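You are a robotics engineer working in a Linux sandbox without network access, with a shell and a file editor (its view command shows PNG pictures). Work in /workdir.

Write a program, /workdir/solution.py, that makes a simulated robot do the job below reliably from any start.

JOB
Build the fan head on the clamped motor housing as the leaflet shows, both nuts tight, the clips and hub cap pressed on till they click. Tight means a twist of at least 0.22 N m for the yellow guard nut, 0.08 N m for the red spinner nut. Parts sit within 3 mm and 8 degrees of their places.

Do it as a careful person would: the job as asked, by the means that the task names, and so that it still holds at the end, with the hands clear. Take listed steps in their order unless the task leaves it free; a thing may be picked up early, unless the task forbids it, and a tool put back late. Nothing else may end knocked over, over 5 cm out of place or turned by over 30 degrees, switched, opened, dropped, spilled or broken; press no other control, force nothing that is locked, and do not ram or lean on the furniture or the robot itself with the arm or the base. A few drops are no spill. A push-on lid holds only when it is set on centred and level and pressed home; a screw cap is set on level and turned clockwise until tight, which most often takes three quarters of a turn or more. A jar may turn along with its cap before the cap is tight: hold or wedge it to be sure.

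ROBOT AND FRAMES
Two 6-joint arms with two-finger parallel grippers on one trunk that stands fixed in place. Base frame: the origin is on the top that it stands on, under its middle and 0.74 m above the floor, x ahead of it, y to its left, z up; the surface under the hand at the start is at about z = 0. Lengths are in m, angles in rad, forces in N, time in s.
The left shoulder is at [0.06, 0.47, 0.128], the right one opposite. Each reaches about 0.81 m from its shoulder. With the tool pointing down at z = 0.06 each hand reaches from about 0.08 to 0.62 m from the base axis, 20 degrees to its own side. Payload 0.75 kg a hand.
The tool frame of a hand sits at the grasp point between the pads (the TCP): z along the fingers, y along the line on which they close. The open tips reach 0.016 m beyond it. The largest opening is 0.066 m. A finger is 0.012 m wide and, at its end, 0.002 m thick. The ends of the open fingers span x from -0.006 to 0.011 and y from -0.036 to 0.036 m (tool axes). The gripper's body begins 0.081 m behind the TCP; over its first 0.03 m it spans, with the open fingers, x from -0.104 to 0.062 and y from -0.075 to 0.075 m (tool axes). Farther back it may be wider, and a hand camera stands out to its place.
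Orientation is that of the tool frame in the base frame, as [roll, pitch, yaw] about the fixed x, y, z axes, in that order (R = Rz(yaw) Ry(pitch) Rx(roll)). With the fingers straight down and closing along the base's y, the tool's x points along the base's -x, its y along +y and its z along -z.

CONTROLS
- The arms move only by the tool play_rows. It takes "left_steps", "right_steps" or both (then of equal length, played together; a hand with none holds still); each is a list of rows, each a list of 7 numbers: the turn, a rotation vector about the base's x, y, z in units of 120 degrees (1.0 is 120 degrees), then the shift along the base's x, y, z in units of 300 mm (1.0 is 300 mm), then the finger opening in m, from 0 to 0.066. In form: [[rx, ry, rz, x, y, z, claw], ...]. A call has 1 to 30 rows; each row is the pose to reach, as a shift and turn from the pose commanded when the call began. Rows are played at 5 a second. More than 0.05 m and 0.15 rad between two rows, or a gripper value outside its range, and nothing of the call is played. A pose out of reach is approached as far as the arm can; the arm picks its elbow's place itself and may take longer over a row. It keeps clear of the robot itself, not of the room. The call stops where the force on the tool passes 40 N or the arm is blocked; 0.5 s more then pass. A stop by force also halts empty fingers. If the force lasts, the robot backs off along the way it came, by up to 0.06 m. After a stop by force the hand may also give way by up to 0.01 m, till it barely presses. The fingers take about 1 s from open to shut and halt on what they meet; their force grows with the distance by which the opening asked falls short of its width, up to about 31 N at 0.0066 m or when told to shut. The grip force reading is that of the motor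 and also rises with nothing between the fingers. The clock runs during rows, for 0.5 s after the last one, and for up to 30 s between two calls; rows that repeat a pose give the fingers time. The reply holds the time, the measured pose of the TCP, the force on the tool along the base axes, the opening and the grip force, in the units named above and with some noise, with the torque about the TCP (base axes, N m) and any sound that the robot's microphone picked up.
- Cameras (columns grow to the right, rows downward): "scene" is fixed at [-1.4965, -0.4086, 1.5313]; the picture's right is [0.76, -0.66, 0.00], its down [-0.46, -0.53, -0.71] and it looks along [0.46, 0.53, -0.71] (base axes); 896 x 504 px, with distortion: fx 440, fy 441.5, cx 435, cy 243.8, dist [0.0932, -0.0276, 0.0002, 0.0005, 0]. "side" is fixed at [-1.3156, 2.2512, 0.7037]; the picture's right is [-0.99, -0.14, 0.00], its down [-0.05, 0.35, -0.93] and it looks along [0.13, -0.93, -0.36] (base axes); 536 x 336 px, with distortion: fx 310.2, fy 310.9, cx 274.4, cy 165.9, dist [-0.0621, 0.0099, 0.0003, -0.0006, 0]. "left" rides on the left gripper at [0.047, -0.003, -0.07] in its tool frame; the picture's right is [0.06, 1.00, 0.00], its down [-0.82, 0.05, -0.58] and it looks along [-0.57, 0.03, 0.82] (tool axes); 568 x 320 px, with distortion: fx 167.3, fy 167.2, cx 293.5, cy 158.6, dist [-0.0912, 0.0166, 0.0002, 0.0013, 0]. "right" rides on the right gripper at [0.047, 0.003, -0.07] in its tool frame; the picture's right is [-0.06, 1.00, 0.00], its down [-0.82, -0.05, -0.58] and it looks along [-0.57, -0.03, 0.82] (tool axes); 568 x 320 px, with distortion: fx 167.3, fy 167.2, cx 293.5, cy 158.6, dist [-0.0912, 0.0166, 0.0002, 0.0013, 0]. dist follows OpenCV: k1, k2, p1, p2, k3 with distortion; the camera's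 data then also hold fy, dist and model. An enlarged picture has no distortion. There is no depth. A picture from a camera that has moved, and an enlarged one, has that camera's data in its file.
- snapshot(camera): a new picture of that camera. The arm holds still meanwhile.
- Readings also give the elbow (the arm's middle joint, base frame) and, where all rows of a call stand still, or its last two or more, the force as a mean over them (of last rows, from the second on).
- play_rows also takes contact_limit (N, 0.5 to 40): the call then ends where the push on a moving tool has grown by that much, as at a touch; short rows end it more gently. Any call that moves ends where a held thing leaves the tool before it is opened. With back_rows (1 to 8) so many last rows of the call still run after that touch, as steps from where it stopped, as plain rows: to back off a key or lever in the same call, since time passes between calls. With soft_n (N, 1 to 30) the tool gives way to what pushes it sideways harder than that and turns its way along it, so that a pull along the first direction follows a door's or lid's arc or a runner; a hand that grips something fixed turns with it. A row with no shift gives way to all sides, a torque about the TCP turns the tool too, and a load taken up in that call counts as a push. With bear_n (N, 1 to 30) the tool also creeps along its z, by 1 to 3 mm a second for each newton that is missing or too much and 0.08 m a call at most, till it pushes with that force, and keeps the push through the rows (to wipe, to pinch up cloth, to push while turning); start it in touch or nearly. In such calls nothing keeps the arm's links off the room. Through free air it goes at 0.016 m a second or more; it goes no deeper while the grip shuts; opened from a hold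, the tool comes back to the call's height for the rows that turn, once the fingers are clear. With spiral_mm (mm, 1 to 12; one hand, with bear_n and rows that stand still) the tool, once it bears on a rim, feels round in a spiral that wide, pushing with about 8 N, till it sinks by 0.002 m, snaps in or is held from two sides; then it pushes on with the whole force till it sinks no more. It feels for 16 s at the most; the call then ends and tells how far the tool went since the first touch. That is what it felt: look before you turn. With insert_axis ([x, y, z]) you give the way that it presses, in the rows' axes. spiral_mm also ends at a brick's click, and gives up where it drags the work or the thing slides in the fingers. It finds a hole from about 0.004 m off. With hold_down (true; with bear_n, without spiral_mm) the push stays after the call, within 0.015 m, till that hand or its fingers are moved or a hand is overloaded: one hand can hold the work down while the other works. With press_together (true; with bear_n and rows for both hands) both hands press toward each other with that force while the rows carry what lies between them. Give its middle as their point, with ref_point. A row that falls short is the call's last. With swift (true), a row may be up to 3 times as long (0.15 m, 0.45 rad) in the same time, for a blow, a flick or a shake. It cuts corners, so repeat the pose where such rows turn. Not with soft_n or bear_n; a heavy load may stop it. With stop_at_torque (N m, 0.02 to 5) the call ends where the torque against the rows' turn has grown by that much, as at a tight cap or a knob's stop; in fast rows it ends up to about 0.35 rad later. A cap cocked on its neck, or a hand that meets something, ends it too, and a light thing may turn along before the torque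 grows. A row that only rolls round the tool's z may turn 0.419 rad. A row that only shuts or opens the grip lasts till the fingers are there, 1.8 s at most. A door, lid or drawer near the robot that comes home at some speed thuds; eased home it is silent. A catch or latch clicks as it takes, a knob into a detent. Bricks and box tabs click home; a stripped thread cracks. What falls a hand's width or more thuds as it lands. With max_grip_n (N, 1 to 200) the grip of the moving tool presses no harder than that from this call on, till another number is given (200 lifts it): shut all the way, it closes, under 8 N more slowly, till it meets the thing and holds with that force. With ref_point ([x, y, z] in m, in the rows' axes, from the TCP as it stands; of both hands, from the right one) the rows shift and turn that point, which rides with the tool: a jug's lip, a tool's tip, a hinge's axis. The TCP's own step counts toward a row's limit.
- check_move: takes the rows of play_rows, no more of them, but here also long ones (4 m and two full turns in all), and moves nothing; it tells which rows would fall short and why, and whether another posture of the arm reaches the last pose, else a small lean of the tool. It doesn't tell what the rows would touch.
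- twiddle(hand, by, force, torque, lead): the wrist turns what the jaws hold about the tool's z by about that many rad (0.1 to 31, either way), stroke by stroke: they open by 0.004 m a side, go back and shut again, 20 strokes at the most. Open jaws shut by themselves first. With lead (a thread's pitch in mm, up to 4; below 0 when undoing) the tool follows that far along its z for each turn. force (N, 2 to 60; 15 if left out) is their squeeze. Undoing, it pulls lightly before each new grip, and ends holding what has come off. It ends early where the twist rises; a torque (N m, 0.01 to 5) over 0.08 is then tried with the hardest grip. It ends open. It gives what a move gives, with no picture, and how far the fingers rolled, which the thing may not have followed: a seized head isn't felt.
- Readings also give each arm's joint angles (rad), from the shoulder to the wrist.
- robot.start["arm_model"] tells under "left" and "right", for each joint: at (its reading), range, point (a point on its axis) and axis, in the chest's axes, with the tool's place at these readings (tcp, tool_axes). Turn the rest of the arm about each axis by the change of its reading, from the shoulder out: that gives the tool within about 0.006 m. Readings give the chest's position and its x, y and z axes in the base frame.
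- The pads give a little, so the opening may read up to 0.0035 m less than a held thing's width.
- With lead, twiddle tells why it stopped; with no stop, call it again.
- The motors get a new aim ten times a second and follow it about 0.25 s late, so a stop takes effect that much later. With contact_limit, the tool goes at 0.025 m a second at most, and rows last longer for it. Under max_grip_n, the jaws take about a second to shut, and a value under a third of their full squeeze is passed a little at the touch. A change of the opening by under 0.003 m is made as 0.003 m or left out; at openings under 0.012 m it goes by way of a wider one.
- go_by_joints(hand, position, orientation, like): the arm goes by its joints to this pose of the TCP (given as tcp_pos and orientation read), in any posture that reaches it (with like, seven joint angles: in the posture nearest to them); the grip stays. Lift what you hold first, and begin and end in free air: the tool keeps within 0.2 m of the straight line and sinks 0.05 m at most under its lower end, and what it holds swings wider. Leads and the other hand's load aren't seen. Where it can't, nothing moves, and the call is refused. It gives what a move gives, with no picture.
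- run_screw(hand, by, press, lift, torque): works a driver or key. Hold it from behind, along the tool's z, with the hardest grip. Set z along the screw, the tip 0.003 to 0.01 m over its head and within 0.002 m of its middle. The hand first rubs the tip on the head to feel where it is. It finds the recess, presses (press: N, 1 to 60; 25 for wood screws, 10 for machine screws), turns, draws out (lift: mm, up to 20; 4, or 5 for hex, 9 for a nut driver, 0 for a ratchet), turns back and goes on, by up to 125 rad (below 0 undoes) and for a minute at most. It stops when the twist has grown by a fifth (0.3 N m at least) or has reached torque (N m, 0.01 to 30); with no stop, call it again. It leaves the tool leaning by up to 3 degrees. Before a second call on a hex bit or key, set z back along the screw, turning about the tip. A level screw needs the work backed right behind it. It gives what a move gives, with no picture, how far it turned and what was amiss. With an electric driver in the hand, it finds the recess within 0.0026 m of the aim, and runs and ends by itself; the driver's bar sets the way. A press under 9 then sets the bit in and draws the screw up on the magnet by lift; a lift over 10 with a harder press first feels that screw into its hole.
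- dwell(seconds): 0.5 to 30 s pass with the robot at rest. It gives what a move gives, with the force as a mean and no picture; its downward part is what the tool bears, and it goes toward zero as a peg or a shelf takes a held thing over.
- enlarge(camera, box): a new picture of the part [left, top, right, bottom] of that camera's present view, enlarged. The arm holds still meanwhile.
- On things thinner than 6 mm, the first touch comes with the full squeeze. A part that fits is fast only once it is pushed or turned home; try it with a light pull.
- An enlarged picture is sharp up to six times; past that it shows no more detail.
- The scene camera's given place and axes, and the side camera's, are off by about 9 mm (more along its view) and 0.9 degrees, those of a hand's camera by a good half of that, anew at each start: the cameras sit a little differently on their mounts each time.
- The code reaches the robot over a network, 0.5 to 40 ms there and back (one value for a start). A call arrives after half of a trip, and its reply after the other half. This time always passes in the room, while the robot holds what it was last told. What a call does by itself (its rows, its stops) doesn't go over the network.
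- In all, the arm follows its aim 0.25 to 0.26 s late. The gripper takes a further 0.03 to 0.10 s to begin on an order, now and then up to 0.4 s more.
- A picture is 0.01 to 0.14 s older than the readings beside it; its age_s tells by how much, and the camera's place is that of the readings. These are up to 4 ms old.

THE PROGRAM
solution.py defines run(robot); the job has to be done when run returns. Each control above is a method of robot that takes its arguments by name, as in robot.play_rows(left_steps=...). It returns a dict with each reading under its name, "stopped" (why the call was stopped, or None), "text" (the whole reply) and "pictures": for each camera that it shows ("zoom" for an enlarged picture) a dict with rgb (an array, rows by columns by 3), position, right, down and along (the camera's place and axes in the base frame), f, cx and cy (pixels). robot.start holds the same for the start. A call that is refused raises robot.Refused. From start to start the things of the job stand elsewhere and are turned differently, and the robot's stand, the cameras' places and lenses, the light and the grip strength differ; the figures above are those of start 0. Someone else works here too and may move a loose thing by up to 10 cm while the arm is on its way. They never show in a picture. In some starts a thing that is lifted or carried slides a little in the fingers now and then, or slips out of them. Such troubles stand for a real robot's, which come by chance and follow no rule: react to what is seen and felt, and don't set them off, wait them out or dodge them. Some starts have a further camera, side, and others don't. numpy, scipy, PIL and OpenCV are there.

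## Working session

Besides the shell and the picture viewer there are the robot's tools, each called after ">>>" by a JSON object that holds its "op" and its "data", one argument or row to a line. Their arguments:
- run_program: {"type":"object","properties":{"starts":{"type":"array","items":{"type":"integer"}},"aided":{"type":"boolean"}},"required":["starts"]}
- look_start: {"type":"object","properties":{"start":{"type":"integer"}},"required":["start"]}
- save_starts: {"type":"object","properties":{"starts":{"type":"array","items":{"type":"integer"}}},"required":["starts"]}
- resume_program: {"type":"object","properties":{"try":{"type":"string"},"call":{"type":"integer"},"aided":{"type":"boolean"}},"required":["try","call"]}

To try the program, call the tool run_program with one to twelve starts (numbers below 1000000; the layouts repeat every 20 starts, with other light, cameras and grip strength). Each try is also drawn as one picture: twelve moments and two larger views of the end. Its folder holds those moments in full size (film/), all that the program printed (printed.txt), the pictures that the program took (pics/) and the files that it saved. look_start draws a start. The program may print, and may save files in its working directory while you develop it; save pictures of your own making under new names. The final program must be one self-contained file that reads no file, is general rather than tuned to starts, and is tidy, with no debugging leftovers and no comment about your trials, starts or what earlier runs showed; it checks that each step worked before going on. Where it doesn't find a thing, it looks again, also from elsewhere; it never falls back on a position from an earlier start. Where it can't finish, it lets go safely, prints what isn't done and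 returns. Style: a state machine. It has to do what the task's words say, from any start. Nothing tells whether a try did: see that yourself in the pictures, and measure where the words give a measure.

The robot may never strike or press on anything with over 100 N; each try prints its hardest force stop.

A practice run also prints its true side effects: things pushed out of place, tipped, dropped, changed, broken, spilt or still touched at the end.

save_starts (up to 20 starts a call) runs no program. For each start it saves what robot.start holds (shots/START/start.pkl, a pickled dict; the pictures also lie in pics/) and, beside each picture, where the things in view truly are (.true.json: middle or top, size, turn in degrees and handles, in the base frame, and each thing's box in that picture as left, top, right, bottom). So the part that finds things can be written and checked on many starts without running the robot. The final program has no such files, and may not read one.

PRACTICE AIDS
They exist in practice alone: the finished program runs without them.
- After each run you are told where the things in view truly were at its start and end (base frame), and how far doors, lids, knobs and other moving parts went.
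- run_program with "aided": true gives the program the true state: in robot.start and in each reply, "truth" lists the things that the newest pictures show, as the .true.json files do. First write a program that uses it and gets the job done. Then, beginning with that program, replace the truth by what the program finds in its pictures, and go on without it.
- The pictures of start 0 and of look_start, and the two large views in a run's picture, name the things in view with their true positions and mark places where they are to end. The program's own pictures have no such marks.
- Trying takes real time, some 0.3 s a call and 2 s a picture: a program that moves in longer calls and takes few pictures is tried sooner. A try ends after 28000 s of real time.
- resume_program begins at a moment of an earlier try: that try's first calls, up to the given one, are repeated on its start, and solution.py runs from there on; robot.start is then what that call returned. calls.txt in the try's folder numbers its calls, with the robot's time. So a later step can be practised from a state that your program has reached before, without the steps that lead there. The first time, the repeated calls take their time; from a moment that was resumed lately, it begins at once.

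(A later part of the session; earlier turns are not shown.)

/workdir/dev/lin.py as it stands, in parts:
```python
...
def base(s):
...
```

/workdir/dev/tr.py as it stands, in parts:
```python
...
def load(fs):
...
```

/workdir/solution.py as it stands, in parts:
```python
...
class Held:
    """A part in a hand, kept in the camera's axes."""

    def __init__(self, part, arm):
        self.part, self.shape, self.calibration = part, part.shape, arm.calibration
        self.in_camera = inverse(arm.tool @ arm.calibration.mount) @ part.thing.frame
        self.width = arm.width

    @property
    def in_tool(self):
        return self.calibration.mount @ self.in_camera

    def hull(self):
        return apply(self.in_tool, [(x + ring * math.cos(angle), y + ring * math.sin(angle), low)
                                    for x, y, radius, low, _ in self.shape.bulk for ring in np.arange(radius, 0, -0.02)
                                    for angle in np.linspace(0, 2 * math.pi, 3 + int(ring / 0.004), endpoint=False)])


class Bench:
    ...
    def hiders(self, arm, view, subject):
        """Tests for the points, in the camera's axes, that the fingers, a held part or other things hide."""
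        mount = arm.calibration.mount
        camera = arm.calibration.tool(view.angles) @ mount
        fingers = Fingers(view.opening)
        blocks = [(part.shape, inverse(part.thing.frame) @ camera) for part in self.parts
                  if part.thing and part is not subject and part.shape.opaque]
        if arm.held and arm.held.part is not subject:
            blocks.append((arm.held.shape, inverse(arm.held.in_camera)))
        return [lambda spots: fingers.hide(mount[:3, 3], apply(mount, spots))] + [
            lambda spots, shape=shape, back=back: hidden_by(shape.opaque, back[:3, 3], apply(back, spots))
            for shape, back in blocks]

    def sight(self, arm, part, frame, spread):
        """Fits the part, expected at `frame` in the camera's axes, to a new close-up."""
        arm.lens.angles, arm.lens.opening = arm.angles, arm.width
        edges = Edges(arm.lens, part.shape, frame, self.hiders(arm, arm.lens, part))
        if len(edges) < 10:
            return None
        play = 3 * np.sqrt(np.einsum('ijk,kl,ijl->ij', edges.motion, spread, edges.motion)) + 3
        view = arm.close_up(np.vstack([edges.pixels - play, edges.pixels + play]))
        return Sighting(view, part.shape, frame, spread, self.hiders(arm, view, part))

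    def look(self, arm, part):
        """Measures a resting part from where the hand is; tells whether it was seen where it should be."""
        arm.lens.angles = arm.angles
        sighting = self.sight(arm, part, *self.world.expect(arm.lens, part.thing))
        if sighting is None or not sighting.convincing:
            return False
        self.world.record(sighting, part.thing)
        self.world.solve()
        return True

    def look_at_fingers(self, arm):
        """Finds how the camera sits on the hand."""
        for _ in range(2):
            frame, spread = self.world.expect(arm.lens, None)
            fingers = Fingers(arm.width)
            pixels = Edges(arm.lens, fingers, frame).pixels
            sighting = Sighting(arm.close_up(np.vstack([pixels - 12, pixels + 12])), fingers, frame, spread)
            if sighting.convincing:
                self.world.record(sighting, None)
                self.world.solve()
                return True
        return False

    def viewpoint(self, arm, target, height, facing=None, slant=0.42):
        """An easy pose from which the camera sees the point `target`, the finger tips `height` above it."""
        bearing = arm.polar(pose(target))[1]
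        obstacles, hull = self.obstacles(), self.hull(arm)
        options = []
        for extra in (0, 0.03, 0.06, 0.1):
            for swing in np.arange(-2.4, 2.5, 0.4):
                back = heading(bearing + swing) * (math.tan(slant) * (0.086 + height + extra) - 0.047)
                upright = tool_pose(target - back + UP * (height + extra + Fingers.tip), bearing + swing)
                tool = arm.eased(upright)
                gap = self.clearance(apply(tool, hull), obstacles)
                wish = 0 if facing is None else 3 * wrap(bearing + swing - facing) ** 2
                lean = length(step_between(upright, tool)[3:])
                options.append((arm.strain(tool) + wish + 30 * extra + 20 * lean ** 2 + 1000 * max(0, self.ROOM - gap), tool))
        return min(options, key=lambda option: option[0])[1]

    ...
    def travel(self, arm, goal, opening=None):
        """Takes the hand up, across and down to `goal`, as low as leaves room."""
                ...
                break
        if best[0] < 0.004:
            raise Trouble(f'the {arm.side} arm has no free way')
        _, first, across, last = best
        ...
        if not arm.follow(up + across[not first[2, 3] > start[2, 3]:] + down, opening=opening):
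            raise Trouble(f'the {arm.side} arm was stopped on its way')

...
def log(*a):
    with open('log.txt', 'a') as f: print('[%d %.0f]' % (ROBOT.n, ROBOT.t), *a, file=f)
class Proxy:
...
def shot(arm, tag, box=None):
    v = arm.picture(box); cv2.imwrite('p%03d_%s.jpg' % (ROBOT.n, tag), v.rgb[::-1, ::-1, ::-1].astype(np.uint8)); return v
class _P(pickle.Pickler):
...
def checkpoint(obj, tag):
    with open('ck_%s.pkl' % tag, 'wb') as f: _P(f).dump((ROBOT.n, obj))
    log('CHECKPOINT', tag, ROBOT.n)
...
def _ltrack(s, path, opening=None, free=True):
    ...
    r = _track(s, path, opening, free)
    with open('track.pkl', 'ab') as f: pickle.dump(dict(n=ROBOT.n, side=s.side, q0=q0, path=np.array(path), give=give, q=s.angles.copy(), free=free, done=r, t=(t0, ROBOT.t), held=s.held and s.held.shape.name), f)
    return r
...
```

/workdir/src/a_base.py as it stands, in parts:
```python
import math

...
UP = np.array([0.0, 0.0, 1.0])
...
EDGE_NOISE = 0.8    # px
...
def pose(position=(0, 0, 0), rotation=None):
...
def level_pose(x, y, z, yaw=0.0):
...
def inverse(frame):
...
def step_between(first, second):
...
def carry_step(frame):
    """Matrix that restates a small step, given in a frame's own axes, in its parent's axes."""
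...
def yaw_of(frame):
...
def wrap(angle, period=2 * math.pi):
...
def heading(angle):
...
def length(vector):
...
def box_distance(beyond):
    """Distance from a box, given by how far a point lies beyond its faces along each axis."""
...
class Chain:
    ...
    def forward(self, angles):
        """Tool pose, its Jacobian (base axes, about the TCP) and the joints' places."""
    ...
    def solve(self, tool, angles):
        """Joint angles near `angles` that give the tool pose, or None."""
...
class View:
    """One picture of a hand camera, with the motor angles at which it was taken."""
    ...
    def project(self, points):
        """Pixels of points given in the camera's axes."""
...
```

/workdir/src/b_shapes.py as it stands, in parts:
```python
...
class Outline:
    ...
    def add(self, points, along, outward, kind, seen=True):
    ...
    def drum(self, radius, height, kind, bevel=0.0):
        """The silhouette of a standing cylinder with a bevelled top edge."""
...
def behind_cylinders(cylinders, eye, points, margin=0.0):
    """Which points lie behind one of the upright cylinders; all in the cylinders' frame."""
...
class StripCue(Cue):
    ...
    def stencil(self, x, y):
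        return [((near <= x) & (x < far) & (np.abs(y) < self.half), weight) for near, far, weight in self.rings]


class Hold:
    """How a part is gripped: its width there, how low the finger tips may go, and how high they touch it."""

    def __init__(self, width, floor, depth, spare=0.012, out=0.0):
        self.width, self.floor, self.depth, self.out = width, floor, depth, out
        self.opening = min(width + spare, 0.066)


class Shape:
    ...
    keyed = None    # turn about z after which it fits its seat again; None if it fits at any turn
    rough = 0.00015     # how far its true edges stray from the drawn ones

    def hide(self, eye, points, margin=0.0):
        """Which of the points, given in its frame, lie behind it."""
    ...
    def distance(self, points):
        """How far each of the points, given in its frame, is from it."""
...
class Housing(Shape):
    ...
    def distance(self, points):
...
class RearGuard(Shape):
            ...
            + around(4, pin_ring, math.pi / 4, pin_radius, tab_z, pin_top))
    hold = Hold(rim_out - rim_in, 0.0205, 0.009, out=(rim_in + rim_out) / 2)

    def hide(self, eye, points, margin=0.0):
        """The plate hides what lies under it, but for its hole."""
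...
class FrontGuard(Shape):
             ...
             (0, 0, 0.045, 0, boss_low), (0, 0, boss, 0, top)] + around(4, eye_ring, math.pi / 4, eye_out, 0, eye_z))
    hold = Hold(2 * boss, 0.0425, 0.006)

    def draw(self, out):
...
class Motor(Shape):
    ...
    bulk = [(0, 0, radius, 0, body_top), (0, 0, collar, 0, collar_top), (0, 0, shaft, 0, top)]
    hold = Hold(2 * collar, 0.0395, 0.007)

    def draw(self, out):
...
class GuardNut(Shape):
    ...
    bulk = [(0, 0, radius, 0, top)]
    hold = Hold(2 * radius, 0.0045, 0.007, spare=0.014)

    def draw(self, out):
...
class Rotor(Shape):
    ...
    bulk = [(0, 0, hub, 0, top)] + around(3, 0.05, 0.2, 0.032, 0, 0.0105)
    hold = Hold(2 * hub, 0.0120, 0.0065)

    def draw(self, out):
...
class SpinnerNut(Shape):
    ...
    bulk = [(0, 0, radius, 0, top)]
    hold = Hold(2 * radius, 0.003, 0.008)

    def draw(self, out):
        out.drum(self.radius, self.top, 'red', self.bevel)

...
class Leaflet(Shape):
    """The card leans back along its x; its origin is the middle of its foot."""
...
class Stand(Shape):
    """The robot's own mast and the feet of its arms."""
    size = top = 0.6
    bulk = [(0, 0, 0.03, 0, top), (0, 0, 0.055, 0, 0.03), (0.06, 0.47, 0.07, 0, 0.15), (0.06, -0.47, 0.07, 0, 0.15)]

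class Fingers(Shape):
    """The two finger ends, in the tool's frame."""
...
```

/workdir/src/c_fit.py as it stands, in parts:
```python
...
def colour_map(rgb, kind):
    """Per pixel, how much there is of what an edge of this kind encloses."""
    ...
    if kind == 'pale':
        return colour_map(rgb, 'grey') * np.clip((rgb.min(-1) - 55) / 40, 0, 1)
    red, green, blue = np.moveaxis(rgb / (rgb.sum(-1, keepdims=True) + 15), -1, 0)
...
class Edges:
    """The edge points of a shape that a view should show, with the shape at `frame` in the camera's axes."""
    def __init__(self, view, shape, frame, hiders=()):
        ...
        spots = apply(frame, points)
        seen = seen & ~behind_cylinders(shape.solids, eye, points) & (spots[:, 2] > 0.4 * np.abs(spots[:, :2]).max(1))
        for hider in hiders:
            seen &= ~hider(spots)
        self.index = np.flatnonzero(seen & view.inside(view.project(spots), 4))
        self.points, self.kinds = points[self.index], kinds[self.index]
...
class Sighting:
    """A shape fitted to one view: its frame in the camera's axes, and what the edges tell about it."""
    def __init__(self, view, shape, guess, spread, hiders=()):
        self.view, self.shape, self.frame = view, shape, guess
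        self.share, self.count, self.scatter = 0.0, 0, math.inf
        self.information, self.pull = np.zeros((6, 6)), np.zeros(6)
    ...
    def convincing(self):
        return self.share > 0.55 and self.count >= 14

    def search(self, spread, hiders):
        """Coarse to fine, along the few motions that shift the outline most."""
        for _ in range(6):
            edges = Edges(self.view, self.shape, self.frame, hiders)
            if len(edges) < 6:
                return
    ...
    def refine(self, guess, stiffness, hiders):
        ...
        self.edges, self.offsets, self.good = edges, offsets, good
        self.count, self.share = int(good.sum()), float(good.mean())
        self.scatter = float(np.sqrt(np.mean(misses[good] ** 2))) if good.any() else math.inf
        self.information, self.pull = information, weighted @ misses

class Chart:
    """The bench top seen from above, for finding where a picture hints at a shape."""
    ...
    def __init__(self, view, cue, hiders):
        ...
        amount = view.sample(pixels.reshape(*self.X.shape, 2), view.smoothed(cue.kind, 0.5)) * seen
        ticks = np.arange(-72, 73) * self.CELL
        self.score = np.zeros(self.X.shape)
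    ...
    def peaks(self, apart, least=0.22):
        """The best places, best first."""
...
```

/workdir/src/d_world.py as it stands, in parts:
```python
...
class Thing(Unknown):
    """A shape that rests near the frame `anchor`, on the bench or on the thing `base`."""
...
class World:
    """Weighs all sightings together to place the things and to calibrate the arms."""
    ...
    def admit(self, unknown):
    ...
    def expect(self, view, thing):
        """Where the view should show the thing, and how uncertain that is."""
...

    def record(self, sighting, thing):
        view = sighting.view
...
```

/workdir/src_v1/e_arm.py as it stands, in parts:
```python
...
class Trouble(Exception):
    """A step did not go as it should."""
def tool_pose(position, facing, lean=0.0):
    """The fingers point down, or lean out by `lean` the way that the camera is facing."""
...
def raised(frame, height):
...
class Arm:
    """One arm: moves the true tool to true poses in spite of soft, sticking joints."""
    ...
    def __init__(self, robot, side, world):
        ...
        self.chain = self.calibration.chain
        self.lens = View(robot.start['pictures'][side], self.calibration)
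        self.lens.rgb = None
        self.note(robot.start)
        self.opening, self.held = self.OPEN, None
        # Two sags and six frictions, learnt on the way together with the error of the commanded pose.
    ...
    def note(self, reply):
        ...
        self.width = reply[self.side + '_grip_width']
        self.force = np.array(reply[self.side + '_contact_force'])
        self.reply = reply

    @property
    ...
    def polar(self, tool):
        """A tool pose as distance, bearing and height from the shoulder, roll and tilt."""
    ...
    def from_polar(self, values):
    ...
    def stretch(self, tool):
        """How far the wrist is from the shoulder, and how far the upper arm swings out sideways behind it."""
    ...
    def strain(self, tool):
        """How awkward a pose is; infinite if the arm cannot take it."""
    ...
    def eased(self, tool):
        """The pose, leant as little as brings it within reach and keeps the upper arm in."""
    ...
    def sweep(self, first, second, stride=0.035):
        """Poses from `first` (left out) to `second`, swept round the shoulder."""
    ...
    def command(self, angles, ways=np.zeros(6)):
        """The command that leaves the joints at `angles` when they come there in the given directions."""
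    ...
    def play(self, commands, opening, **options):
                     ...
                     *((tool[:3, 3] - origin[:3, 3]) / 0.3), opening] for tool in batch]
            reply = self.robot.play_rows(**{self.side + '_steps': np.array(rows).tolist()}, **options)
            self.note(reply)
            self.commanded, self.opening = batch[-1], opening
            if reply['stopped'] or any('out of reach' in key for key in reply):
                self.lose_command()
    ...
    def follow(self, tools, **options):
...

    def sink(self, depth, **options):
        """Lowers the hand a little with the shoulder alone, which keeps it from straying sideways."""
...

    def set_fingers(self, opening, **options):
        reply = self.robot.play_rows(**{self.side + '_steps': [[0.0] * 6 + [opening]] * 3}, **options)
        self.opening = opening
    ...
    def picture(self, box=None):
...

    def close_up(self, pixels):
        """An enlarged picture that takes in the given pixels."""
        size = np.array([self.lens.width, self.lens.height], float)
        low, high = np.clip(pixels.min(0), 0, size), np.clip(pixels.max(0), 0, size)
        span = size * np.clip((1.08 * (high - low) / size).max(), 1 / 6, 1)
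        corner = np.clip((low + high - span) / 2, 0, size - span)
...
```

```bash
cd /workdir && head -32 runs/019_start4/log.txt | sed 's/  */ /g' | cut -c1-140;  tail -22 runs/022_start4/log.txt | sed 's/  */ /g' | cut -c1-140; grep -h "held in\|lifted\|shut" runs/01[2-5]_start4/log.txt | sed 's/  */ /g' | cut -c1-160 | head -20
```

```text
[142 264] sight yellow guard nut share 0.72 n 58 sc 0.40 moved [ 0.68 0.56 0.06 -0.17 0.82 0.17] sd [1.34 1.34 2.02 3.42 3.5 6.45]
[142 264] REL yellow guard nut [ 0.21 -0.26 73.84] [ 0.09 0.01 1000. ] -5.0541986805965795e-05
[143 264] sight grey rear guard share 0.88 n 133 sc 0.25 moved [ 0.29 0.77 -0.08 -0.06 1. -1.39] sd [0.26 0.26 0.23 4.05 4.24 3.83]
[143 264] REL grey rear guard [-0.23 -0.47 69.54] [ 1.05 -2.4 1000. ] 0.016164346395774083
[144 264] sight fan motor share 0.75 n 15 sc 0.40 moved [ 0.28 -0.51 0.22 6.43 4.41 0.02] sd [ 2.12 2.12 2.02 20.28 20.26 30.68]
[144 264] REL fan motor [-0.29 0.45 48.34] [ 5.34 1.55 999.98] 1.5728542509911696
[145 264] plan 0.9570468056880945 left [-3.19 -0.85 28. ] [ 0. 0. -1.] [ 0.55 -0.46 0.03 0.55 0. -0. ]
[147 268] sight teal rotor share 1.00 n 111 sc 0.25 moved [-0.58 -3.25 -0.14 0.39 -0.06 9.43] sd [10.11 10.09 0.44 3.64 3.48 50.41]
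[149 271] sight teal rotor share 0.99 n 96 sc 0.27 moved [ 0.06 0.04 -0.02 -0.02 -0.25 0.51] sd [0.3 0.3 0.32 3.59 3.44 4.68]
[150 273] at part tcp [554.66 228.08 28.24] F [ 0.2 -0.3 -1.6] T [0.0, -0.05, -0.01] w 44.1 gf 0.0 miss [ 1.27 -0.17 0.31] [-0.7 -4.49 -0.99
[151 275] shut tcp [554.86 228.08 28.44] F [-0.3 0.8 0.6] T [0.07, -0.01, 0.02] w 30.0 gf 32.9 miss [ 1.47 -0.17 0.51] [-0.68 -4.5 -0.89]
[152 275] sight teal rotor share 0.96 n 79 sc 0.29 moved [-0.01 0.33 0.18 1.69 -0.71 -0.2 ] sd [ 1.5 1.5 1. 30. 30. 30. ]
[152 275] held in tool [ 4.95 -0.03 28.32] axis [ -5.62 2.12 -999.98] world axis [ 0.97 1.59 1000. ]
[153 277] lifted tcp [554.87 229.25 46.18] F [-1.4 1.8 -2.6] T [-0.04, -0.2, -0.02] w 30.0 gf 33.0
[154 277] sight teal rotor share 0.95 n 78 sc 0.31 moved [ 0. -0.01 -0.01 0.44 -0.17 -0.1 ] sd [ 1.5 1.5 1. 30. 30. 30. ]
[154 277] held in tool [ 4.95 -0.02 28.32] axis [ -5.9 2.51 -999.98] world axis [ 0.38 -1.68 1000. ]
[154 277] CHECKPOINT rotor 154
[154 277] seat effort 0.8638150661834031
[156 282] sight teal rotor share 0.89 n 73 sc 0.43 moved [-0.13 0.02 -0.46 3.01 -5.14 0.07] sd [ 1.5 1.5 1. 30. 30. 30. ]
[156 282] held in tool [ 4.83 -0.08 28.79] axis [ -11.64 4.07 -999.92] world axis [ 0.87 -2.89 1000. ]
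[157 282] sight grey rear guard share 0.77 n 87 sc 0.25 moved [ 0.2 0.68 0.09 2.38 -1.96 0.33] sd [0.24 0.24 0.22 3.82 4.07 3.63]
[158 284] hover tcp [316.56 24.76 155.74] F [ 1.3 -3.5 -0.3] T [-0.03, 0.05, 0.01] w 30.0 gf 32.6 miss [-0.53 -0.5 -2.08] [-0.68 0.96 0.71]
[159 284] sight grey rear guard share 0.83 n 91 sc 0.23 moved [ 0.13 0.55 -0.05 1.28 -1.74 1.31] sd [0.23 0.23 0.21 3.72 3.91 3.51]
[161 288] trimmed tcp [316.83 25.29 156.1 ] F [ 5.5 -9.6 2.7] T [0.29, 0.07, 0.06] w 30.0 gf 33.3 miss [-0.25 0.01 -1.71] [-2.68 1.13 0.75]
[162 290] z 121 tcp [316.83 25.53 148.64] F [ 8. -15.7 4.3] T [0.2, 0.2, 0.0] w 30.0 gf 32.7 miss [-0.25 0.26 -1.18] [-0.68 0.69 1.52]
[163 292] z 115 tcp [316.63 25.79 141.83] F [ 5.4 -10.6 2.3] T [0.26, 0.07, 0.02] w 30.0 gf 32.6 miss [-0.46 0.52 -1.98] [-0.33 4.65 1.11]
[164 294] z 105 tcp [316.64 26.05 133.85] F [-3.7 5.8 -4.6] T [-0.24, -0.19, -0.04] w 30.0 gf 32.6 miss [-0.44 0.78 0.03] [0.39 2.45 0.58]
[165 296] z 98 tcp [317.05 26.25 128.1 ] F [-5.8 12.1 -6.5] T [-0.28, -0.17, -0.05] w 30.0 gf 32.9 miss [-0.04 0.98 1.28] [-2.68 2.74 0.1 ]
[166 298] z 93 tcp [317.09 26.03 124.55] F [-0.7 0.3 -0.5] T [0.09, 0.03, 0.0] w 30.0 gf 33.3 miss [-0. 0.76 2.73] [-0.16 -1.61 -0.38]
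[167 298] left at [314.87 29.87 95.7 ] [ -1.15 1.56 1000. ] 1.840235226033801
[170 302] sight teal rotor share 0.92 n 82 sc 0.48 moved [ 0.44 0.13 0.13 3.24 -2.15 0.22] sd [ 2.11 2.11 2.02 20.27 20.26 30.66]
[170 302] REL teal rotor [-0.42 0.27 95.58] [ 2.93 -3.53 999.99] 1.8320538099084556
[271 549] roll -1.1311 [0.34, 0.31, 0.1] [316. 28.9 136.97] []
[272 550] roll -1.1471 [-0.04, -0.05, 0.12] [316. 28.9 137.08] []
[273 551] roll -1.1543 [0.3, 0.31, 0.36] [316.02 28.96 137.07] []
[274 552] roll -1.1747 [0.35, 0.27, 0.34] [315.72 28.86 136.97] []
[275 553] roll -1.1990 [0.04, -0.05, 0.27] [315.62 28.76 137.07] []
[276 554] roll -1.2181 [0.35, 0.25, 0.29] [315.43 28.65 137.11] []
[277 555] roll -1.2446 [0.32, 0.13, 0.23] [315.45 28.61 137.21] []
[278 556] roll -1.2629 [0.28, 0.17, 0.28] [315.26 28.41 137.21] []
[279 556] roll -1.2815 [0.33, 0.22, 0.24] [314.95 28.42 137.18] []
[280 558] roll -1.3022 [0.39, 0.19, 0.2] [314.65 28.21 137.21] []
[281 558] roll -1.3299 [0.46, 0.16, 0.19] [314.46 28.11 137.23] []
[282 559] roll -1.3436 [0.37, 0.2, 0.2] [314.37 27.99 137.47] []
[283 560] roll -1.3671 [0.41, 0.23, 0.18] [314.17 27.89 137.48] []
[284 561] roll -1.4511 [0.5, 0.18, 0.24] [313.31 27.54 137.62] []
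[285 562] roll -1.5215 [0.54, 0.22, 0.39] [312.86 27.38 137.67] []
[286 563] roll -1.5992 [0.51, 0.24, 0.5] [313.57 27.97 137.52] []
[287 564] roll -1.6869 [0.34, 0.19, 0.39] [314.13 28.51 137.49] []
[288 565] roll -1.7759 [0.56, 0.17, 0.28] [314.93 29.01 137.4 ] []
[289 566] roll -1.8695 [0.61, 0.15, 0.22] [315.8 29.36 137.68] []
[290 567] roll -1.9593 [0.57, 0.16, 0.09] [316.65 29.34 137.47] []
[291 568] roll -2.0251 [0.66, 0.08, 0.26] [317.18 29.33 137.54] []
[292 568] cpu 0.176856199
[37 59] shut tcp [467.22 -23.88 58.14] F [2. 2.1 0.9] T [-0.12, 0.16, -0.05] w 14.8 gf 33.4 miss [0.26 0.46 0.8 ] [-2.33 -1.07 0.77]
[38 59] held in tool [16.86 -0.4 55.05] axis [-298.72 7.29 -954.31] world axis [ -1.69 4.91 999.99]
[39 61] lifted tcp [466.73 -24.21 71.43] F [ 7. 6.7 -1.6] T [-0.06, 0.04, -0.02] w 14.8 gf 32.8
[40 61] held in tool [16.81 -0.41 55.06] axis [-297.66 7.04 -954.64] world axis [ 4.34 10. 999.94]
[42 65] held in tool [16.83 -0.34 55.2 ] axis [-300.62 4.51 -953.73] world axis [ 8.27 6.24 999.95]
[42 65] held in tool [16.78 -0.33 55.32] axis [-299.11 5.42 -954.2 ] world axis [ 0.64 -3.75 999.99]
[59 96] shut tcp [170.02 142.99 37.22] F [-0.2 -2. 0.1] T [0.13, -0.28, -0.01] w 5.5 gf 32.6 miss [-0.07 -0.79 0.76] [ 2.37 -3.96 2.51]
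[60 96] held in tool [ 4.06 94.01 36.94] axis [ -3.52 -1.08 -999.99] world axis [ 0.72 0.91 1000. ]
[61 98] lifted tcp [169.58 144.87 56.05] F [-0.6 0.6 -2.9] T [-0.07, -0.07, -0.05] w 5.1 gf 32.6
[62 98] held in tool [ 4.06 94.01 36.94] axis [ -3.52 -1.08 -999.99] world axis [ 2.09 -5.2 999.98]
[65 103] held in tool [ 4.06 94.01 36.94] axis [ -3.52 -1.08 -999.99] world axis [ -2.6 16.53 999.86]
[89 140] shut tcp [440.22 393.49 19.46] F [-0.5 0.2 -0.7] T [0.03, 0.28, 0.07] w 51.1 gf 32.7 miss [0.32 0.07 0.38] [-0.25 -3.71 1.85]
[90 140] held in tool [ 0.44 0.03 18.8 ] axis [ -6.97 0.47 -999.98] world axis [ 3.21 -0.43 999.99]
[91 142] lifted tcp [441.25 393.16 38.03] F [ 2.4 0.2 -1.5] T [-0.05, -0.06, 0.01] w 51.1 gf 33.1
[92 142] held in tool [ 0.48 0.06 18.78] axis [ -8.4 -0.46 -999.96] world axis [ 8.2 0.79 999.97]
[94 148] held in tool [-0.15 -0.13 19.7 ] axis [ 8.37 0.93 -999.96] world axis [-15.85 36.35 999.21]
```

```bash
cd /workdir && python3 - <<'EOF'
def sub(f,a,b):
    s=open(f).read(); assert s.count(a)>=1,(f,a); open(f,'w').write(s.replace(a,b,1))
B,C,D,E='src/b_shapes.py','src/c_fit.py','src/d_world.py','src/e_arm.py'
sub(B,'''        return [((near <= x) & (x < far) & (np.abs(y) < self.half), weight) for near, far, weight in self.rings]
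''','''        areas = [((near <= x) & (x < far) & (np.abs(y) < self.half), weight) for near, far, weight in self.rings]
        return areas + [((0 <= x) & (x < 0.02) & (np.abs(y - side * (self.half + 0.025)) < 0.015), -0.3) for side in (-1, 1)]
''')
sub(C,"ticks = np.arange(-72, 73) * self.CELL","ticks = np.arange(-84, 85) * self.CELL")
sub(C,"return colour_map(rgb, 'grey') * np.clip((rgb.min(-1) - 55) / 40, 0, 1)","return colour_map(rgb, 'grey') * np.clip((rgb.min(-1) - 50) / 35, 0, 1) * np.clip(2 - 2 * colour_map(rgb, 'teal'), 0, 1)")
sub(D,'''    def record(self, sighting, thing):''','''    def expect_at(self, view, frame, shift, spin):
        """The same for a new thing at `frame`, which this very view hints at to within `shift`."""
        camera, slopes = view.calibration.camera(view.angles)
        frame = inverse(camera) @ frame
        slopes, index = carry_step(inverse(frame)) @ slopes, view.calibration.index
        spread = slopes @ self.covariance[np.ix_(index, index)] @ slopes.T + np.diag([1, 1, 0.001, 0.005, 0.005, spin]) ** 2
        across = np.linalg.svd(inverse(frame)[None, :3, 3])[2][1:] @ np.eye(3, 6)
        gain = spread @ across.T @ np.linalg.inv(across @ spread @ across.T + shift ** 2 * np.eye(2))
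        spread = spread - gain @ across @ spread
        return frame, (spread + spread.T) / 2

    def record(self, sighting, thing):''')
sub(E,'''        self.lens = View(robot.start['pictures'][side], self.calibration)
        self.lens.rgb = None
        self.note(robot.start)
''','''        self.lens = View(robot.start['pictures'][side], self.calibration)
        self.lens.rgb, self.heard = None, ''
        self.note(robot.start)
''')
sub(E,'''        self.force = np.array(reply[self.side + '_contact_force'])
        self.reply = reply
''','''        self.twist = reply[self.side + '_wrist_torque'][2]
        self.heard += str(reply.get('heard') or '')
        self.lens.angles, self.lens.opening = self.angles, self.width
''')
s=open(E).read(); i=s.index('    def sink(self'); j=s.index('    def set_fingers')
s=s[:i]+'''    def push(self, force):
        """Bears down with about this force from where the hand is; 0 leaves it at ease."""
        bend = self.chain.forward(self.angles)[1][2] * -force / self.STIFFNESS
        return self.play([self.command(self.angles + bend)] * 2, self.opening)

    def roll(self, angle, drop=0.0, **options):
        """Turns the last joint to `angle` while the shoulder lets the hand sink by `drop`."""
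        change = np.array([0, -drop / self.chain.forward(self.angles)[1][2, 1], 0, 0, 0, angle - self.angles[5]])
        count = max(1, math.ceil(abs(change[5]) / 0.14))
        ways = np.sign(change) * [0, 0.7, 0, 0, 0, 1]
        return self.play([self.command(self.angles + change * i / count, ways) for i in range(1, count + 1)], self.opening, **options)

    def wind(self, angle):
        """Winds the last joint's command on by a small angle; tells the twist that resists."""
        self.play([self.chain.solve(self.commanded, self.angles) + np.eye(6)[5] * angle] * 2, self.opening)
        return self.twist

'''+s[j:]
s=s.replace("    def set_fingers(self, opening, **options):\n        reply = self.robot.play_rows(**{self.side + '_steps': [[0.0] * 6 + [opening]] * 3}, **options)","    def set_fingers(self, opening):\n        reply = self.robot.play_rows(**{self.side + '_steps': [[0.0] * 6 + [opening]] * 3})")
s=s.replace('''    def close_up(self, pixels):
        """An enlarged picture that takes in the given pixels."""''','''    def close_up(self, pixels, zoom=6.0):
        """A picture, enlarged by `zoom` at most, that takes in the given pixels."""''').replace("max(), 1 / 6, 1)","max(), 1 / np.clip(zoom, 1, 6), 1)")
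open(E,'w').write(s)
EOF
cat > src/f_bench.py <<'EOF'

# ---------------------------------------------------------------- the bench: what is on it, and ways across it

class Part:
    """One thing on the bench; `thing` is where it rests, and None while it is held or not found."""

    def __init__(self, shape, base=None):
        self.shape, self.base, self.thing = shape, base, None
        self.place = shape.fit and level_pose(0, 0, shape.fit.z, shape.fit.yaw)
        self.mounted = base is None
        self.last_seen = None

    @property
    def seat(self):
        """Where it is to end."""
        frame = self.thing.frame if self.mounted else self.base.seat @ self.place
        return level_pose(*frame[:3, 3], yaw_of(frame))


class Held:
    """A part in a hand, kept in the camera's axes."""

    def __init__(self, part, arm):
        self.part, self.shape, self.calibration = part, part.shape, arm.calibration
        self.in_camera = inverse(arm.lens.camera) @ part.thing.frame

    @property
    def in_tool(self):
        return self.calibration.mount @ self.in_camera

    def hull(self):
        return apply(self.in_tool, [(x + ring * math.cos(angle), y + ring * math.sin(angle), low)
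                                    for x, y, radius, low, _ in self.shape.bulk for ring in np.arange(radius, 0, -0.02)
                                    for angle in np.linspace(0, 2 * math.pi, 3 + int(ring / 0.004), endpoint=False)])


def obstacle(shape, frame):
    return shape, inverse(frame)


def clearance(points, obstacles):
    gap = 0.1
    low, high = points.min(0), points.max(0)
    for shape, back in obstacles:
        middle = -back[:3, :3].T @ back[:3, 3]
        near = box_distance(np.maximum(low - middle, middle - high)[:2]) < 1.3 * shape.size + 0.04
        if near and low[2] < middle[2] + shape.top + 0.04:
            gap = min(gap, shape.distance(apply(back, points)).min())
    return gap


def headroom(points, obstacles):
    """The least gap that the points leave to the obstacles as they go straight up."""
    return clearance(np.vstack([points + UP * height for height in np.arange(0.015, 0.13, 0.015)]), obstacles)


class Bench:
    ROOM = 0.02     # kept between a travelling hand and everything else

    def __init__(self, robot, parts):
        self.world = World()
        self.arms = [Arm(robot, side, self.world) for side in ('left', 'right')]
        self.parts = parts

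    def put(self, part, frame, **doubts):
        part.thing = self.world.admit(Thing(part.shape, frame, **doubts))

    @staticmethod
    def forget(part):
        if part.thing:
            part.last_seen, part.thing = part.thing.position, None

    def obstacles(self, *but):
        known = [part for part in self.parts if part.thing and part not in but]
        return [obstacle(Stand(), np.eye(4))] + [obstacle(part.shape, part.thing.frame) for part in known]

    @staticmethod
    def hull(arm, opening=0.0):
        points = Fingers(max(opening, arm.width)).hull()
        return points if arm.held is None else np.vstack([points, arm.held.hull()])

    def viewpoint(self, arm, target, height, facing=None, slant=0.42):
        """An easy pose from which the camera sees the point `target`, the finger tips `height` above it."""
        bearing = arm.polar(pose(target))[1]
        obstacles, hull = self.obstacles(), self.hull(arm)
        options = []
        for extra in (0, 0.03, 0.06, 0.1):
            for swing in np.arange(-2.4, 2.5, 0.4):
                back = heading(bearing + swing) * (math.tan(slant) * (0.086 + height + extra) - 0.047)
                upright = tool_pose(target - back + UP * (height + extra + Fingers.tip), bearing + swing)
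                tool = arm.eased(upright)
                gap = clearance(apply(tool, hull), obstacles)
                wish = 0 if facing is None else 3 * wrap(bearing + swing - facing) ** 2
                lean = length(step_between(upright, tool)[3:])
                options.append((arm.strain(tool) + wish + 30 * extra + 20 * lean ** 2 + 1000 * max(0, self.ROOM - gap), tool))
        return min(options, key=lambda option: option[0])[1]

    def travel(self, arm, goal, opening=None):
        """Takes the hand up, across and down to `goal`, high enough to clear loose parts wherever they are."""
        start, obstacles, hull = arm.tool, self.obstacles(), self.hull(arm, opening or 0.0)
        loose = [part for part in self.parts if not (part.mounted and part.thing) and not (arm.held and arm.held.part is part)]
        clutter = max([0.02] + [min(part.shape.top, 0.09) for part in loose])
        best = (-math.inf, None)
        for height in np.arange(min(start[2, 3], goal[2, 3]), 0.36, 0.02):
            first, last = (raised(tool, max(0, height - tool[2, 3])) for tool in (start, goal))
            for pull in (0, 0.06, 0.12):
                steps = [arm.polar(tool) for tool in [first, *arm.sweep(first, last)]]
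                for i, values in enumerate(steps):
                    values[0] -= pull * math.sin(math.pi * i / (len(steps) - 1))
                across = [arm.eased(arm.from_polar(values)) for values in steps]
                gaps = [min(points[:, 2].min() - clutter, clearance(points, obstacles))
                        for points in (apply(tool, hull) for tool in across)]
                merit = min(min(gaps), self.ROOM) - 0.005 * pull
                if merit > best[0] and all(arm.stretch(tool)[0] < arm.REACH + 0.002 for tool in across):
                    best = (merit, first, across, last)
                if min(gaps) >= self.ROOM or min(gaps[0], gaps[-1]) == min(gaps):
                    break
            if best[0] > self.ROOM - 0.001:
                break
        if best[0] < 0.004:
            raise Trouble(f'the {arm.side} arm has no free way')
        _, first, across, last = best
        up = [arm.eased(tool) for tool in arm.sweep(start, first, 0.02)[:-1]]
        down = [arm.eased(tool) for tool in arm.sweep(last, goal, 0.02)[:-1]] + [goal] if last[2, 3] > goal[2, 3] else []
        if not arm.follow(up + across[not first[2, 3] > start[2, 3]:] + down, opening=opening):
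            raise Trouble(f'the {arm.side} arm was stopped on its way')

    def park(self, arm):
        place = arm.chain.shoulder * [1, 0.9, 0] + [0.26, 0, 0.21]
        if length(arm.tool[:3, 3] - place) > 0.03:
            self.travel(arm, tool_pose(place, 0.0))

    def make_way(self, arm):
        for other in self.arms:
            if other is not arm:
                self.park(other)
EOF
cat > src/g_eyes.py <<'EOF'

# ---------------------------------------------------------------- looking

class Eyes:
    """Finds and measures things with the hand cameras."""
    # Lookouts of the left hand (x, y, facing, lean), mirrored for the right; they are tried a round at a time.
    LOOKOUTS = [[(0.27, 0.10, 0.0, 0.5), (0.20, 0.20, 0.0, 0.0), (0.37, 0.27, 0.0, 0.0), (0.30, 0.10, -1.57, 0.0)],
                [(0.30, 0.32, 1.4, 0.0), (0.22, 0.30, -1.57, 0.0), (0.36, 0.10, 0.0, 0.15), (0.25, 0.16, -0.4, 0.65)]]
    LOOKOUT_HEIGHT = 0.28

    def __init__(self, bench):
        self.bench, self.world = bench, bench.world

    def hiders(self, arm, view, subject, margin=0.0):
        """Tests for the points, in the camera's axes, that the fingers, a held part or other things hide."""
        camera = view.camera
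        blocks = [(Fingers(view.opening), arm.calibration.mount, 0.0006 + margin / 2)]
        blocks += [(shape, back @ camera, margin) for shape, back in self.bench.obstacles(subject)]
        if arm.held and arm.held.part is not subject:
            blocks.append((arm.held.shape, inverse(arm.held.in_camera), margin))
        return [lambda spots, shape=shape, back=back, extra=extra: shape.hide(back[:3, 3], apply(back, spots), extra)
                for shape, back, extra in blocks]

    def sight(self, arm, part, guesses):
        """Fits the part to one new close-up, from each guess (its frame in the camera's axes, and the spread)."""
        hiders, pixels = self.hiders(arm, arm.lens, part), []
        for frame, spread in guesses:
            edges = Edges(arm.lens, part.shape, frame, hiders)
            play = 2.5 * np.sqrt(np.einsum('ijk,kl,ijl->ij', edges.motion, spread, edges.motion)) + 3
            pixels += [edges.pixels - play, edges.pixels + play] * (len(edges) >= 10)
        if not pixels:
            return []
        zoom = EDGE_NOISE * length(guesses[0][0][:3, 3]) / arm.lens.focal[0] / part.shape.rough
        view = arm.close_up(np.vstack(pixels), zoom)
        hiders = self.hiders(arm, view, part)
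        sightings = [Sighting(view, part.shape, frame, spread, hiders) for frame, spread in guesses]
        return [sighting for sighting in sightings if sighting.convincing]

    def record(self, sighting, thing):
        self.world.record(sighting, thing)
        self.world.solve()

    def look(self, arm, part):
        """Measures a resting part from where the hand is; tells whether it was seen where it should be."""
        sightings = self.sight(arm, part, [self.world.expect(arm.lens, part.thing)])
        if sightings:
            self.record(sightings[0], part.thing)
        return bool(sightings)

    def look_at_fingers(self, arm):
        """Finds how the camera sits on the hand."""
        frame, spread = self.world.expect(arm.lens, None)
        fingers = Fingers(arm.width)
        pixels = Edges(arm.lens, fingers, frame).pixels
        sighting = Sighting(arm.close_up(np.vstack([pixels - 12, pixels + 12])), fingers, frame, spread)
        if sighting.convincing:
            self.record(sighting, None)
        return sighting.convincing

    def regard(self, arm, fresh=False):
        """Measures the held part anew: it has either stayed as it was, or slid or swung between the pads."""
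        held = arm.held
        carry = carry_step(inverse(held.in_tool) @ pose((0.003, 0, Fingers.tip - held.shape.hold.depth / 2)))
        stayed = [0.0008, 0.0008, 0.0005, 0.005, 0.005, 0.015] if fresh else [0.0002] * 3 + [0.004] * 3
        slid = [0.002, 0.0004, 0.002, held.shape.hold.sag, 0.08, 0.03]
        sightings = self.sight(arm, held.part, [(held.in_camera, carry @ np.diag(sigma) ** 2 @ carry.T) for sigma in (stayed, slid)])
        if sightings:
            held.in_camera = sightings[-1 if sightings[-1].share > sightings[0].share + 0.1 else 0].frame
        return bool(sightings)

    def spot(self, arm, view, part):
        """Looks closely at the places where a whole picture hints at the part; tells whether one of them is it."""
        shape, others = part.shape, self.bench.obstacles(part)
        chart = Chart(view, shape.cue, self.hiders(arm, view, part, 0.004))
        places = (place for place in chart.peaks(np.clip(shape.size, 0.02, 0.06))
                  if clearance(np.array([[*place, 0.005]]), others) > 0.002)
        turns = math.ceil((shape.period or 0) / 0.36) or 1
        for x, y in itertools.islice(places, 3):
            frames = [level_pose(x, y, 0, (shape.period or 0) * (i - turns // 2) / turns) for i in range(turns)]
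            sightings = self.sight(arm, part, [self.world.expect_at(arm.lens, frame, 0.002 + 0.06 * shape.size, 0.1) for frame in frames])
            best = max(sightings, key=lambda sighting: sighting.share * sighting.count, default=None)
            if best and best.certain:
                seen = best.view.camera @ best.frame
                eye = best.view.camera[:3, 3]
                foot = eye + (seen[:3, 3] - eye) * eye[2] / (eye[2] - seen[2, 3])
                self.bench.put(part, level_pose(*foot, yaw_of(seen)), shift=0.05)
                self.record(best, part.thing)
                return True
        return False

    def lookouts(self, near):
        """Arms and poses to search from; those round the point `near` come first."""
        if near is not None:
            target = near * [1, 1, 0]
            arm = min(self.bench.arms, key=lambda arm: length(target - arm.chain.shoulder))
            for swing in (0.0, 1.5, -1.5):
                yield arm, self.bench.viewpoint(arm, target, 0.2, arm.polar(pose(target))[1] + swing, slant=0.2)
        arms = sorted(self.bench.arms, key=lambda arm: abs(arm.tool[1, 3]))
        for lookouts in self.LOOKOUTS:
            for arm in arms:
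                side = np.sign(arm.chain.shoulder[1])
                for x, y, facing, lean in lookouts:
                    yield arm, arm.eased(tool_pose((x, side * y, self.LOOKOUT_HEIGHT), side * facing, lean))
            arms.reverse()

    def search(self, parts):
        """Looks from one place after another till all these parts are found."""
        for arm, tool in self.lookouts(parts[0].last_seen):
            self.bench.make_way(arm)
            self.bench.travel(arm, tool, opening=arm.OPEN)
            view, missed = arm.picture(), set()
            for part in parts:
                if part.thing is None and part.shape.name not in missed and not self.spot(arm, view, part):
                    missed.add(part.shape.name)
            if not missed:
                return
        raise Trouble('not found: ' + ', '.join(sorted(missed)))

    def calibrate(self, arm, housing, guards):
        """Looks at the housing and the nearest guard from several sides, which tells how the arm truly stands."""
        guard = min(guards, key=lambda part: length(part.thing.position - arm.chain.shoulder))
        self.bench.make_way(arm)
        seen = 0
        for part, height, swing in ((guard, 0.15, 0), (housing, 0.12, -0.9), (housing, 0.08, 0.9), (guard, 0.11, 1.2), (guard, 0.11, -1.2)):
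            target = part.thing.position + UP * part.shape.top / 2
            self.bench.travel(arm, self.bench.viewpoint(arm, target, height, arm.polar(pose(target))[1] + swing))
            seen += self.look(arm, guard) + self.look(arm, housing)
        return seen >= 5
EOF
python3 - <<'EOF'
def sub(f,a,b):
    s=open(f).read(); assert s.count(a)>=1,(f,a); open(f,'w').write(s.replace(a,b,1))
A,B,C='/workdir/src/a_base.py','/workdir/src/b_shapes.py','/workdir/src/c_fit.py'
sub(A,'import math','import itertools\nimport math')
sub(B,'''    def __init__(self, width, floor, depth, spare=0.012, out=0.0):
        self.width, self.floor, self.depth, self.out = width, floor, depth, out
        self.opening = min(width + spare, 0.066)
''','''    def __init__(self, width, floor, depth, spare=0.012, out=0.0, sag=0.02):
        self.width, self.floor, self.depth = width, floor, depth
        self.out, self.sag = out, sag       # how far off its middle it is gripped, and how far it may then droop
        self.opening = min(width + spare, 0.066)


class Fit:
    """How a part goes on its base. `z` and `yaw` give its seat there; the other heights are above that seat:
    it is lowered from `clear`, meets its mate at `mouth`, and comes to `rest` before it is screwed or pressed home."""

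    def __init__(self, z, mouth, clear=0.0, rest=0.0, yaw=0.0, thread=None, snaps=False):
        self.z, self.mouth, self.clear, self.rest, self.yaw = z, mouth, max(mouth, clear), rest, yaw
        self.thread, self.snaps = thread, snaps


class Thread:
    """A nut's pitch, and the twists as the wrist reads them: that end its run, that will do, and that is aimed at."""

    def __init__(self, pitch, snug, enough, aim):
        self.pitch, self.snug, self.enough, self.aim = pitch, snug, enough, aim
''')
sub(B,"    rough = 0.00015","    fit = None\n    rough = 0.00015")
sub(B,"out=(rim_in + rim_out) / 2)","out=(rim_in + rim_out) / 2, sag=0.12)\n    fit = Fit(0.070, 0.0157, clear=0.0555)")
sub(B,"    hold = Hold(2 * boss, 0.0425, 0.006)","    hold = Hold(2 * boss, 0.0425, 0.006)\n    fit = Fit(0.031, 0.013, clear=0.031)")
sub(B,"    hold = Hold(2 * collar, 0.0395, 0.007)","    hold = Hold(2 * collar, 0.0395, 0.007)\n    fit = Fit(0.0485, 0.0372, yaw=math.pi / 2)")
sub(B,"0.0045, 0.007, spare=0.014)","0.0045, 0.007, spare=0.014)\n    fit = Fit(0.0738, 0.0119, clear=0.0517, rest=0.008, thread=Thread(0.0025, 0.15, 0.3, 0.42))")
sub(B,"    hold = Hold(2 * hub, 0.0120, 0.0065)","    hold = Hold(2 * hub, 0.0120, 0.0065)\n    fit = Fit(0.0472, 0.0298)")
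sub(B,'''    hold = Hold(2 * radius, 0.003, 0.008)

    def draw(self, out):
        out.drum(self.radius, self.top, 'red', self.bevel)''','''    hold = Hold(2 * radius, 0.0035, 0.008)
    fit = Fit(0.0203, 0.0095, rest=0.007, thread=Thread(0.00125, 0.08, 0.13, 0.2))

    def draw(self, out):
        out.drum(self.radius, self.top, 'red', self.bevel)''')
sub(B,'''    hold = Hold(2 * radius, 0.003, 0.008)

    def draw(self, out):
        out.drum(self.radius, self.top, 'blue', self.bevel)''','''    hold = Hold(2 * radius, 0.004, 0.008)
    fit = Fit(0.035, 0.009, rest=0.007, snaps=True)

    def draw(self, out):
        out.drum(self.radius, self.top, 'blue', self.bevel)''')
sub(B,'''    hold = Hold(2 * radius, 0.003, 0.008)

    def draw(self, out):
        out.drum(self.radius, self.top, 'teal', self.bevel)''','''    hold = Hold(2 * radius, 0.004, 0.008)
    fit = Fit(0.0402, 0.0108, rest=0.0018, snaps=True)

    def draw(self, out):
        out.drum(self.radius, self.top, 'teal', self.bevel)''')
sub(B,"(0.06, -0.47, 0.07, 0, 0.15)]","(0.06, -0.47, 0.07, 0, 0.15)]")
sub(C,'''        return self.share > 0.55 and self.count >= 14
''','''        return self.share > 0.55 and self.count >= 14

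    @property
    def certain(self):
        """Good enough to tell a thing that was not known to be there."""
        return self.share > 0.65 and self.count > 0.4 * self.drawn
''')
sub(C,"        self.share, self.count, self.scatter = 0.0, 0, math.inf","        self.share, self.count, self.drawn = 0.0, 0, 0")
sub(C,"        self.scatter = float(np.sqrt(np.mean(misses[good] ** 2))) if good.any() else math.inf\n","")
sub(C,"self.count, self.share = int(good.sum()), float(good.mean())","self.count, self.share, self.drawn = int(good.sum()), float(good.mean()), edges.drawn")
sub(C,'''        seen = seen & ~behind_cylinders(shape.solids, eye, points) & (spots[:, 2] > 0.4 * np.abs(spots[:, :2]).max(1))
''','''        seen = seen & ~behind_cylinders(shape.solids, eye, points)
        self.drawn = int(seen.sum())
        seen &= spots[:, 2] > 0.4 * np.abs(spots[:, :2]).max(1)
''')
EOF
cat > dev/devlib.py <<'EOF'

# ================= development helpers (not in the final program)
import pickle, os, sys, time, traceback, io
np.set_printoptions(precision=1, suppress=True, linewidth=200)
def log(*a):
    with open('log.txt', 'a') as f: print('[%d %.0f]' % (ROBOT.n, ROBOT.t), *a, file=f)
class Proxy:
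    def __init__(s, robot): s.r = robot; s.n = 0; s.t = 0; s.start = robot.start; s.Refused = robot.Refused; s.last = robot.start
    def __getattr__(s, name):
        f = getattr(s.r, name)
        def call(**k):
            s.n += 1; r = f(**k); s.t = r.get('time', s.t)
            if name == 'play_rows': s.last = r
            if r.get('stopped') or r.get('heard') or any('out of reach' in k for k in r): log('REPLY', name, r.get('stopped'), r.get('heard'), [k for k in r if 'out of reach' in k])
            return r
        return call
def overlay(sg):
    v = sg.view; a = np.ascontiguousarray(v.rgb.clip(0, 255).astype(np.uint8)[:, :, ::-1])
    if hasattr(sg, 'edges'):
        for p, g in zip(v.project(apply(sg.frame, sg.edges.points)), sg.good):
            cv2.circle(a, tuple(int(round(x * 16)) for x in p), 16, (0, 255, 0) if g else (255, 0, 255), -1, cv2.LINE_AA, 4)
    a = np.ascontiguousarray(a[::-1, ::-1]); cv2.putText(a, '%.2f %d/%d' % (sg.share, sg.count, sg.drawn), (3, 310), 0, 0.6, (0, 255, 255), 1)
    return a
def rawpic(view): return dict(rgb=view.rgb.astype(np.uint8), f=view.focal[0], fy=view.focal[1], cx=view.centre[0], cy=view.centre[1], dist=view.dist)
_SG = []
_init = Sighting.__init__
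def _logged(s, view, shape, guess, spread, hiders=()):
    _init(s, view, shape, guess, spread, hiders); s.guess, s.spread = guess, spread; _SG.append(s)
Sighting.__init__ = _logged
def _flush(eyes, arm, what):
    if not _SG: log(what, 'nothing to see'); return
    s = max(_SG, key=lambda s: s.share * s.count); view = s.view; tag = '%03d_%s' % (ROBOT.n, s.shape.name.split()[-1] + s.shape.name[0])
    cv2.imwrite('s' + tag + '.jpg', overlay(s))
    pic = rawpic(view); pic['rgb'] = cv2.imencode('.png', pic['rgb'])[1]
    pickle.dump(dict(pic=pic, guesses=[(x.guess, x.spread) for x in _SG], frame=s.frame, name=s.shape.name, opening=view.opening, mount=view.calibration.mount, tool=view.calibration.tool(view.angles),
                     others=[(p.shape.name, p.thing.frame) for p in eyes.bench.parts if p.thing], held=arm.held and (arm.held.shape.name, arm.held.in_camera)), open('s' + tag + '.pkl', 'wb'))
    log(what, s.shape.name, ' '.join('%.2f' % x.share for x in _SG[:8]), 'n %d/%d' % (s.count, s.drawn), 'moved', step_between(s.guess, s.frame) * 1e3); _SG.clear()
_sight = Eyes.sight
def _lsight(s, arm, part, guesses):
    r = _sight(s, arm, part, guesses); _flush(s, arm, sys._getframe(1).f_code.co_name); return r
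Eyes.sight = _lsight
_laf = Eyes.look_at_fingers
def _llaf(s, arm):
    r = _laf(s, arm); _flush(s, arm, 'fingers'); return r
Eyes.look_at_fingers = _llaf
_chart = Chart.__init__
def _lchart(s, view, cue, hiders):
    _chart(s, view, cue, hiders)
    if not hasattr(view, 'saved'):
        view.saved = 1; cv2.imwrite('p%03d_all.jpg' % ROBOT.n, view.rgb[::-1, ::-1, ::-1].astype(np.uint8))
        pickle.dump(dict(pic=rawpic(view), camera=view.camera, mount=view.calibration.mount), open('p%03d_all.pkl' % ROBOT.n, 'wb'))
Chart.__init__ = _lchart
def shot(arm, tag, box=None):
    v = arm.picture(box); cv2.imwrite('p%03d_%s.jpg' % (ROBOT.n, tag), v.rgb[::-1, ::-1, ::-1].astype(np.uint8)); return v
class _P(pickle.Pickler):
    def persistent_id(s, o):
        if o is ROBOT: return 'robot'
        if isinstance(o, type) and globals().get(o.__name__) is o: return 'c' + o.__name__
class _U(pickle.Unpickler):
    def persistent_load(s, p): return ROBOT if p == 'robot' else globals()[p[1:]]
def checkpoint(obj, tag):
    with open('ck_%s.pkl' % tag, 'wb') as f: _P(f).dump((ROBOT.n, obj))
def restore(path):
    ROBOT.n, obj = _U(open(path, 'rb')).load(); return obj
def run(robot):
    global ROBOT
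    ROBOT = Proxy(robot); t = time.process_time()
    try: main(ROBOT)
    except Exception: log(traceback.format_exc()); print('EXC', traceback.format_exc()[-300:])
    log('cpu', time.process_time() - t)
_track = Arm.track
def _ltrack(s, path, opening=None, free=True):
    q0, give, c0 = s.angles.copy(), s.give.copy(), s.commanded.copy(); t0 = ROBOT.t
    r = _track(s, path, opening, free)
    with open('track.pkl', 'ab') as f: pickle.dump(dict(n=ROBOT.n, side=s.side, q0=q0, path=np.array(path), give=give, q=s.angles.copy(), free=free, done=r, t=(t0, ROBOT.t), held=s.held and s.held.shape.name), f)
    return r
Arm.track = _ltrack
EOF
cat > dev/x3.py <<'EOF'

def main(robot):
    H = Part(Housing()); big = [Part(Leaflet()), H, Part(FrontGuard(), H), Part(RearGuard(), H)]
    small = [Part(c(), H) for c in (GuardNut, Rotor, HubCap, SpinnerNut, Clip, Clip, Clip, Clip, Motor)]
    B = Bench(robot, big + small); E = Eyes(B)
    try:
        for a in B.arms: E.look_at_fingers(a)
        E.search(big)
        for a in sorted(B.arms, key=lambda arm: abs(arm.tool[1, 3])): log('calibrated', E.calibrate(a, H, big[2:]), a.calibration.value * 1e3)
        E.search(small)
    finally:
        for p in B.parts: log('PART', p.shape.name, p.thing and (p.thing.position * 1e3, round(math.degrees(yaw_of(p.thing.frame)))))
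    checkpoint(B, 'survey')
EOF
cat > dev/mk.sh <<'EOF'
cd /workdir; cat src/*.py dev/devlib.py dev/$1.py > solution.py; python3 -c "import solution"
EOF
sh dev/mk.sh x3
```

```text
(no output)
```

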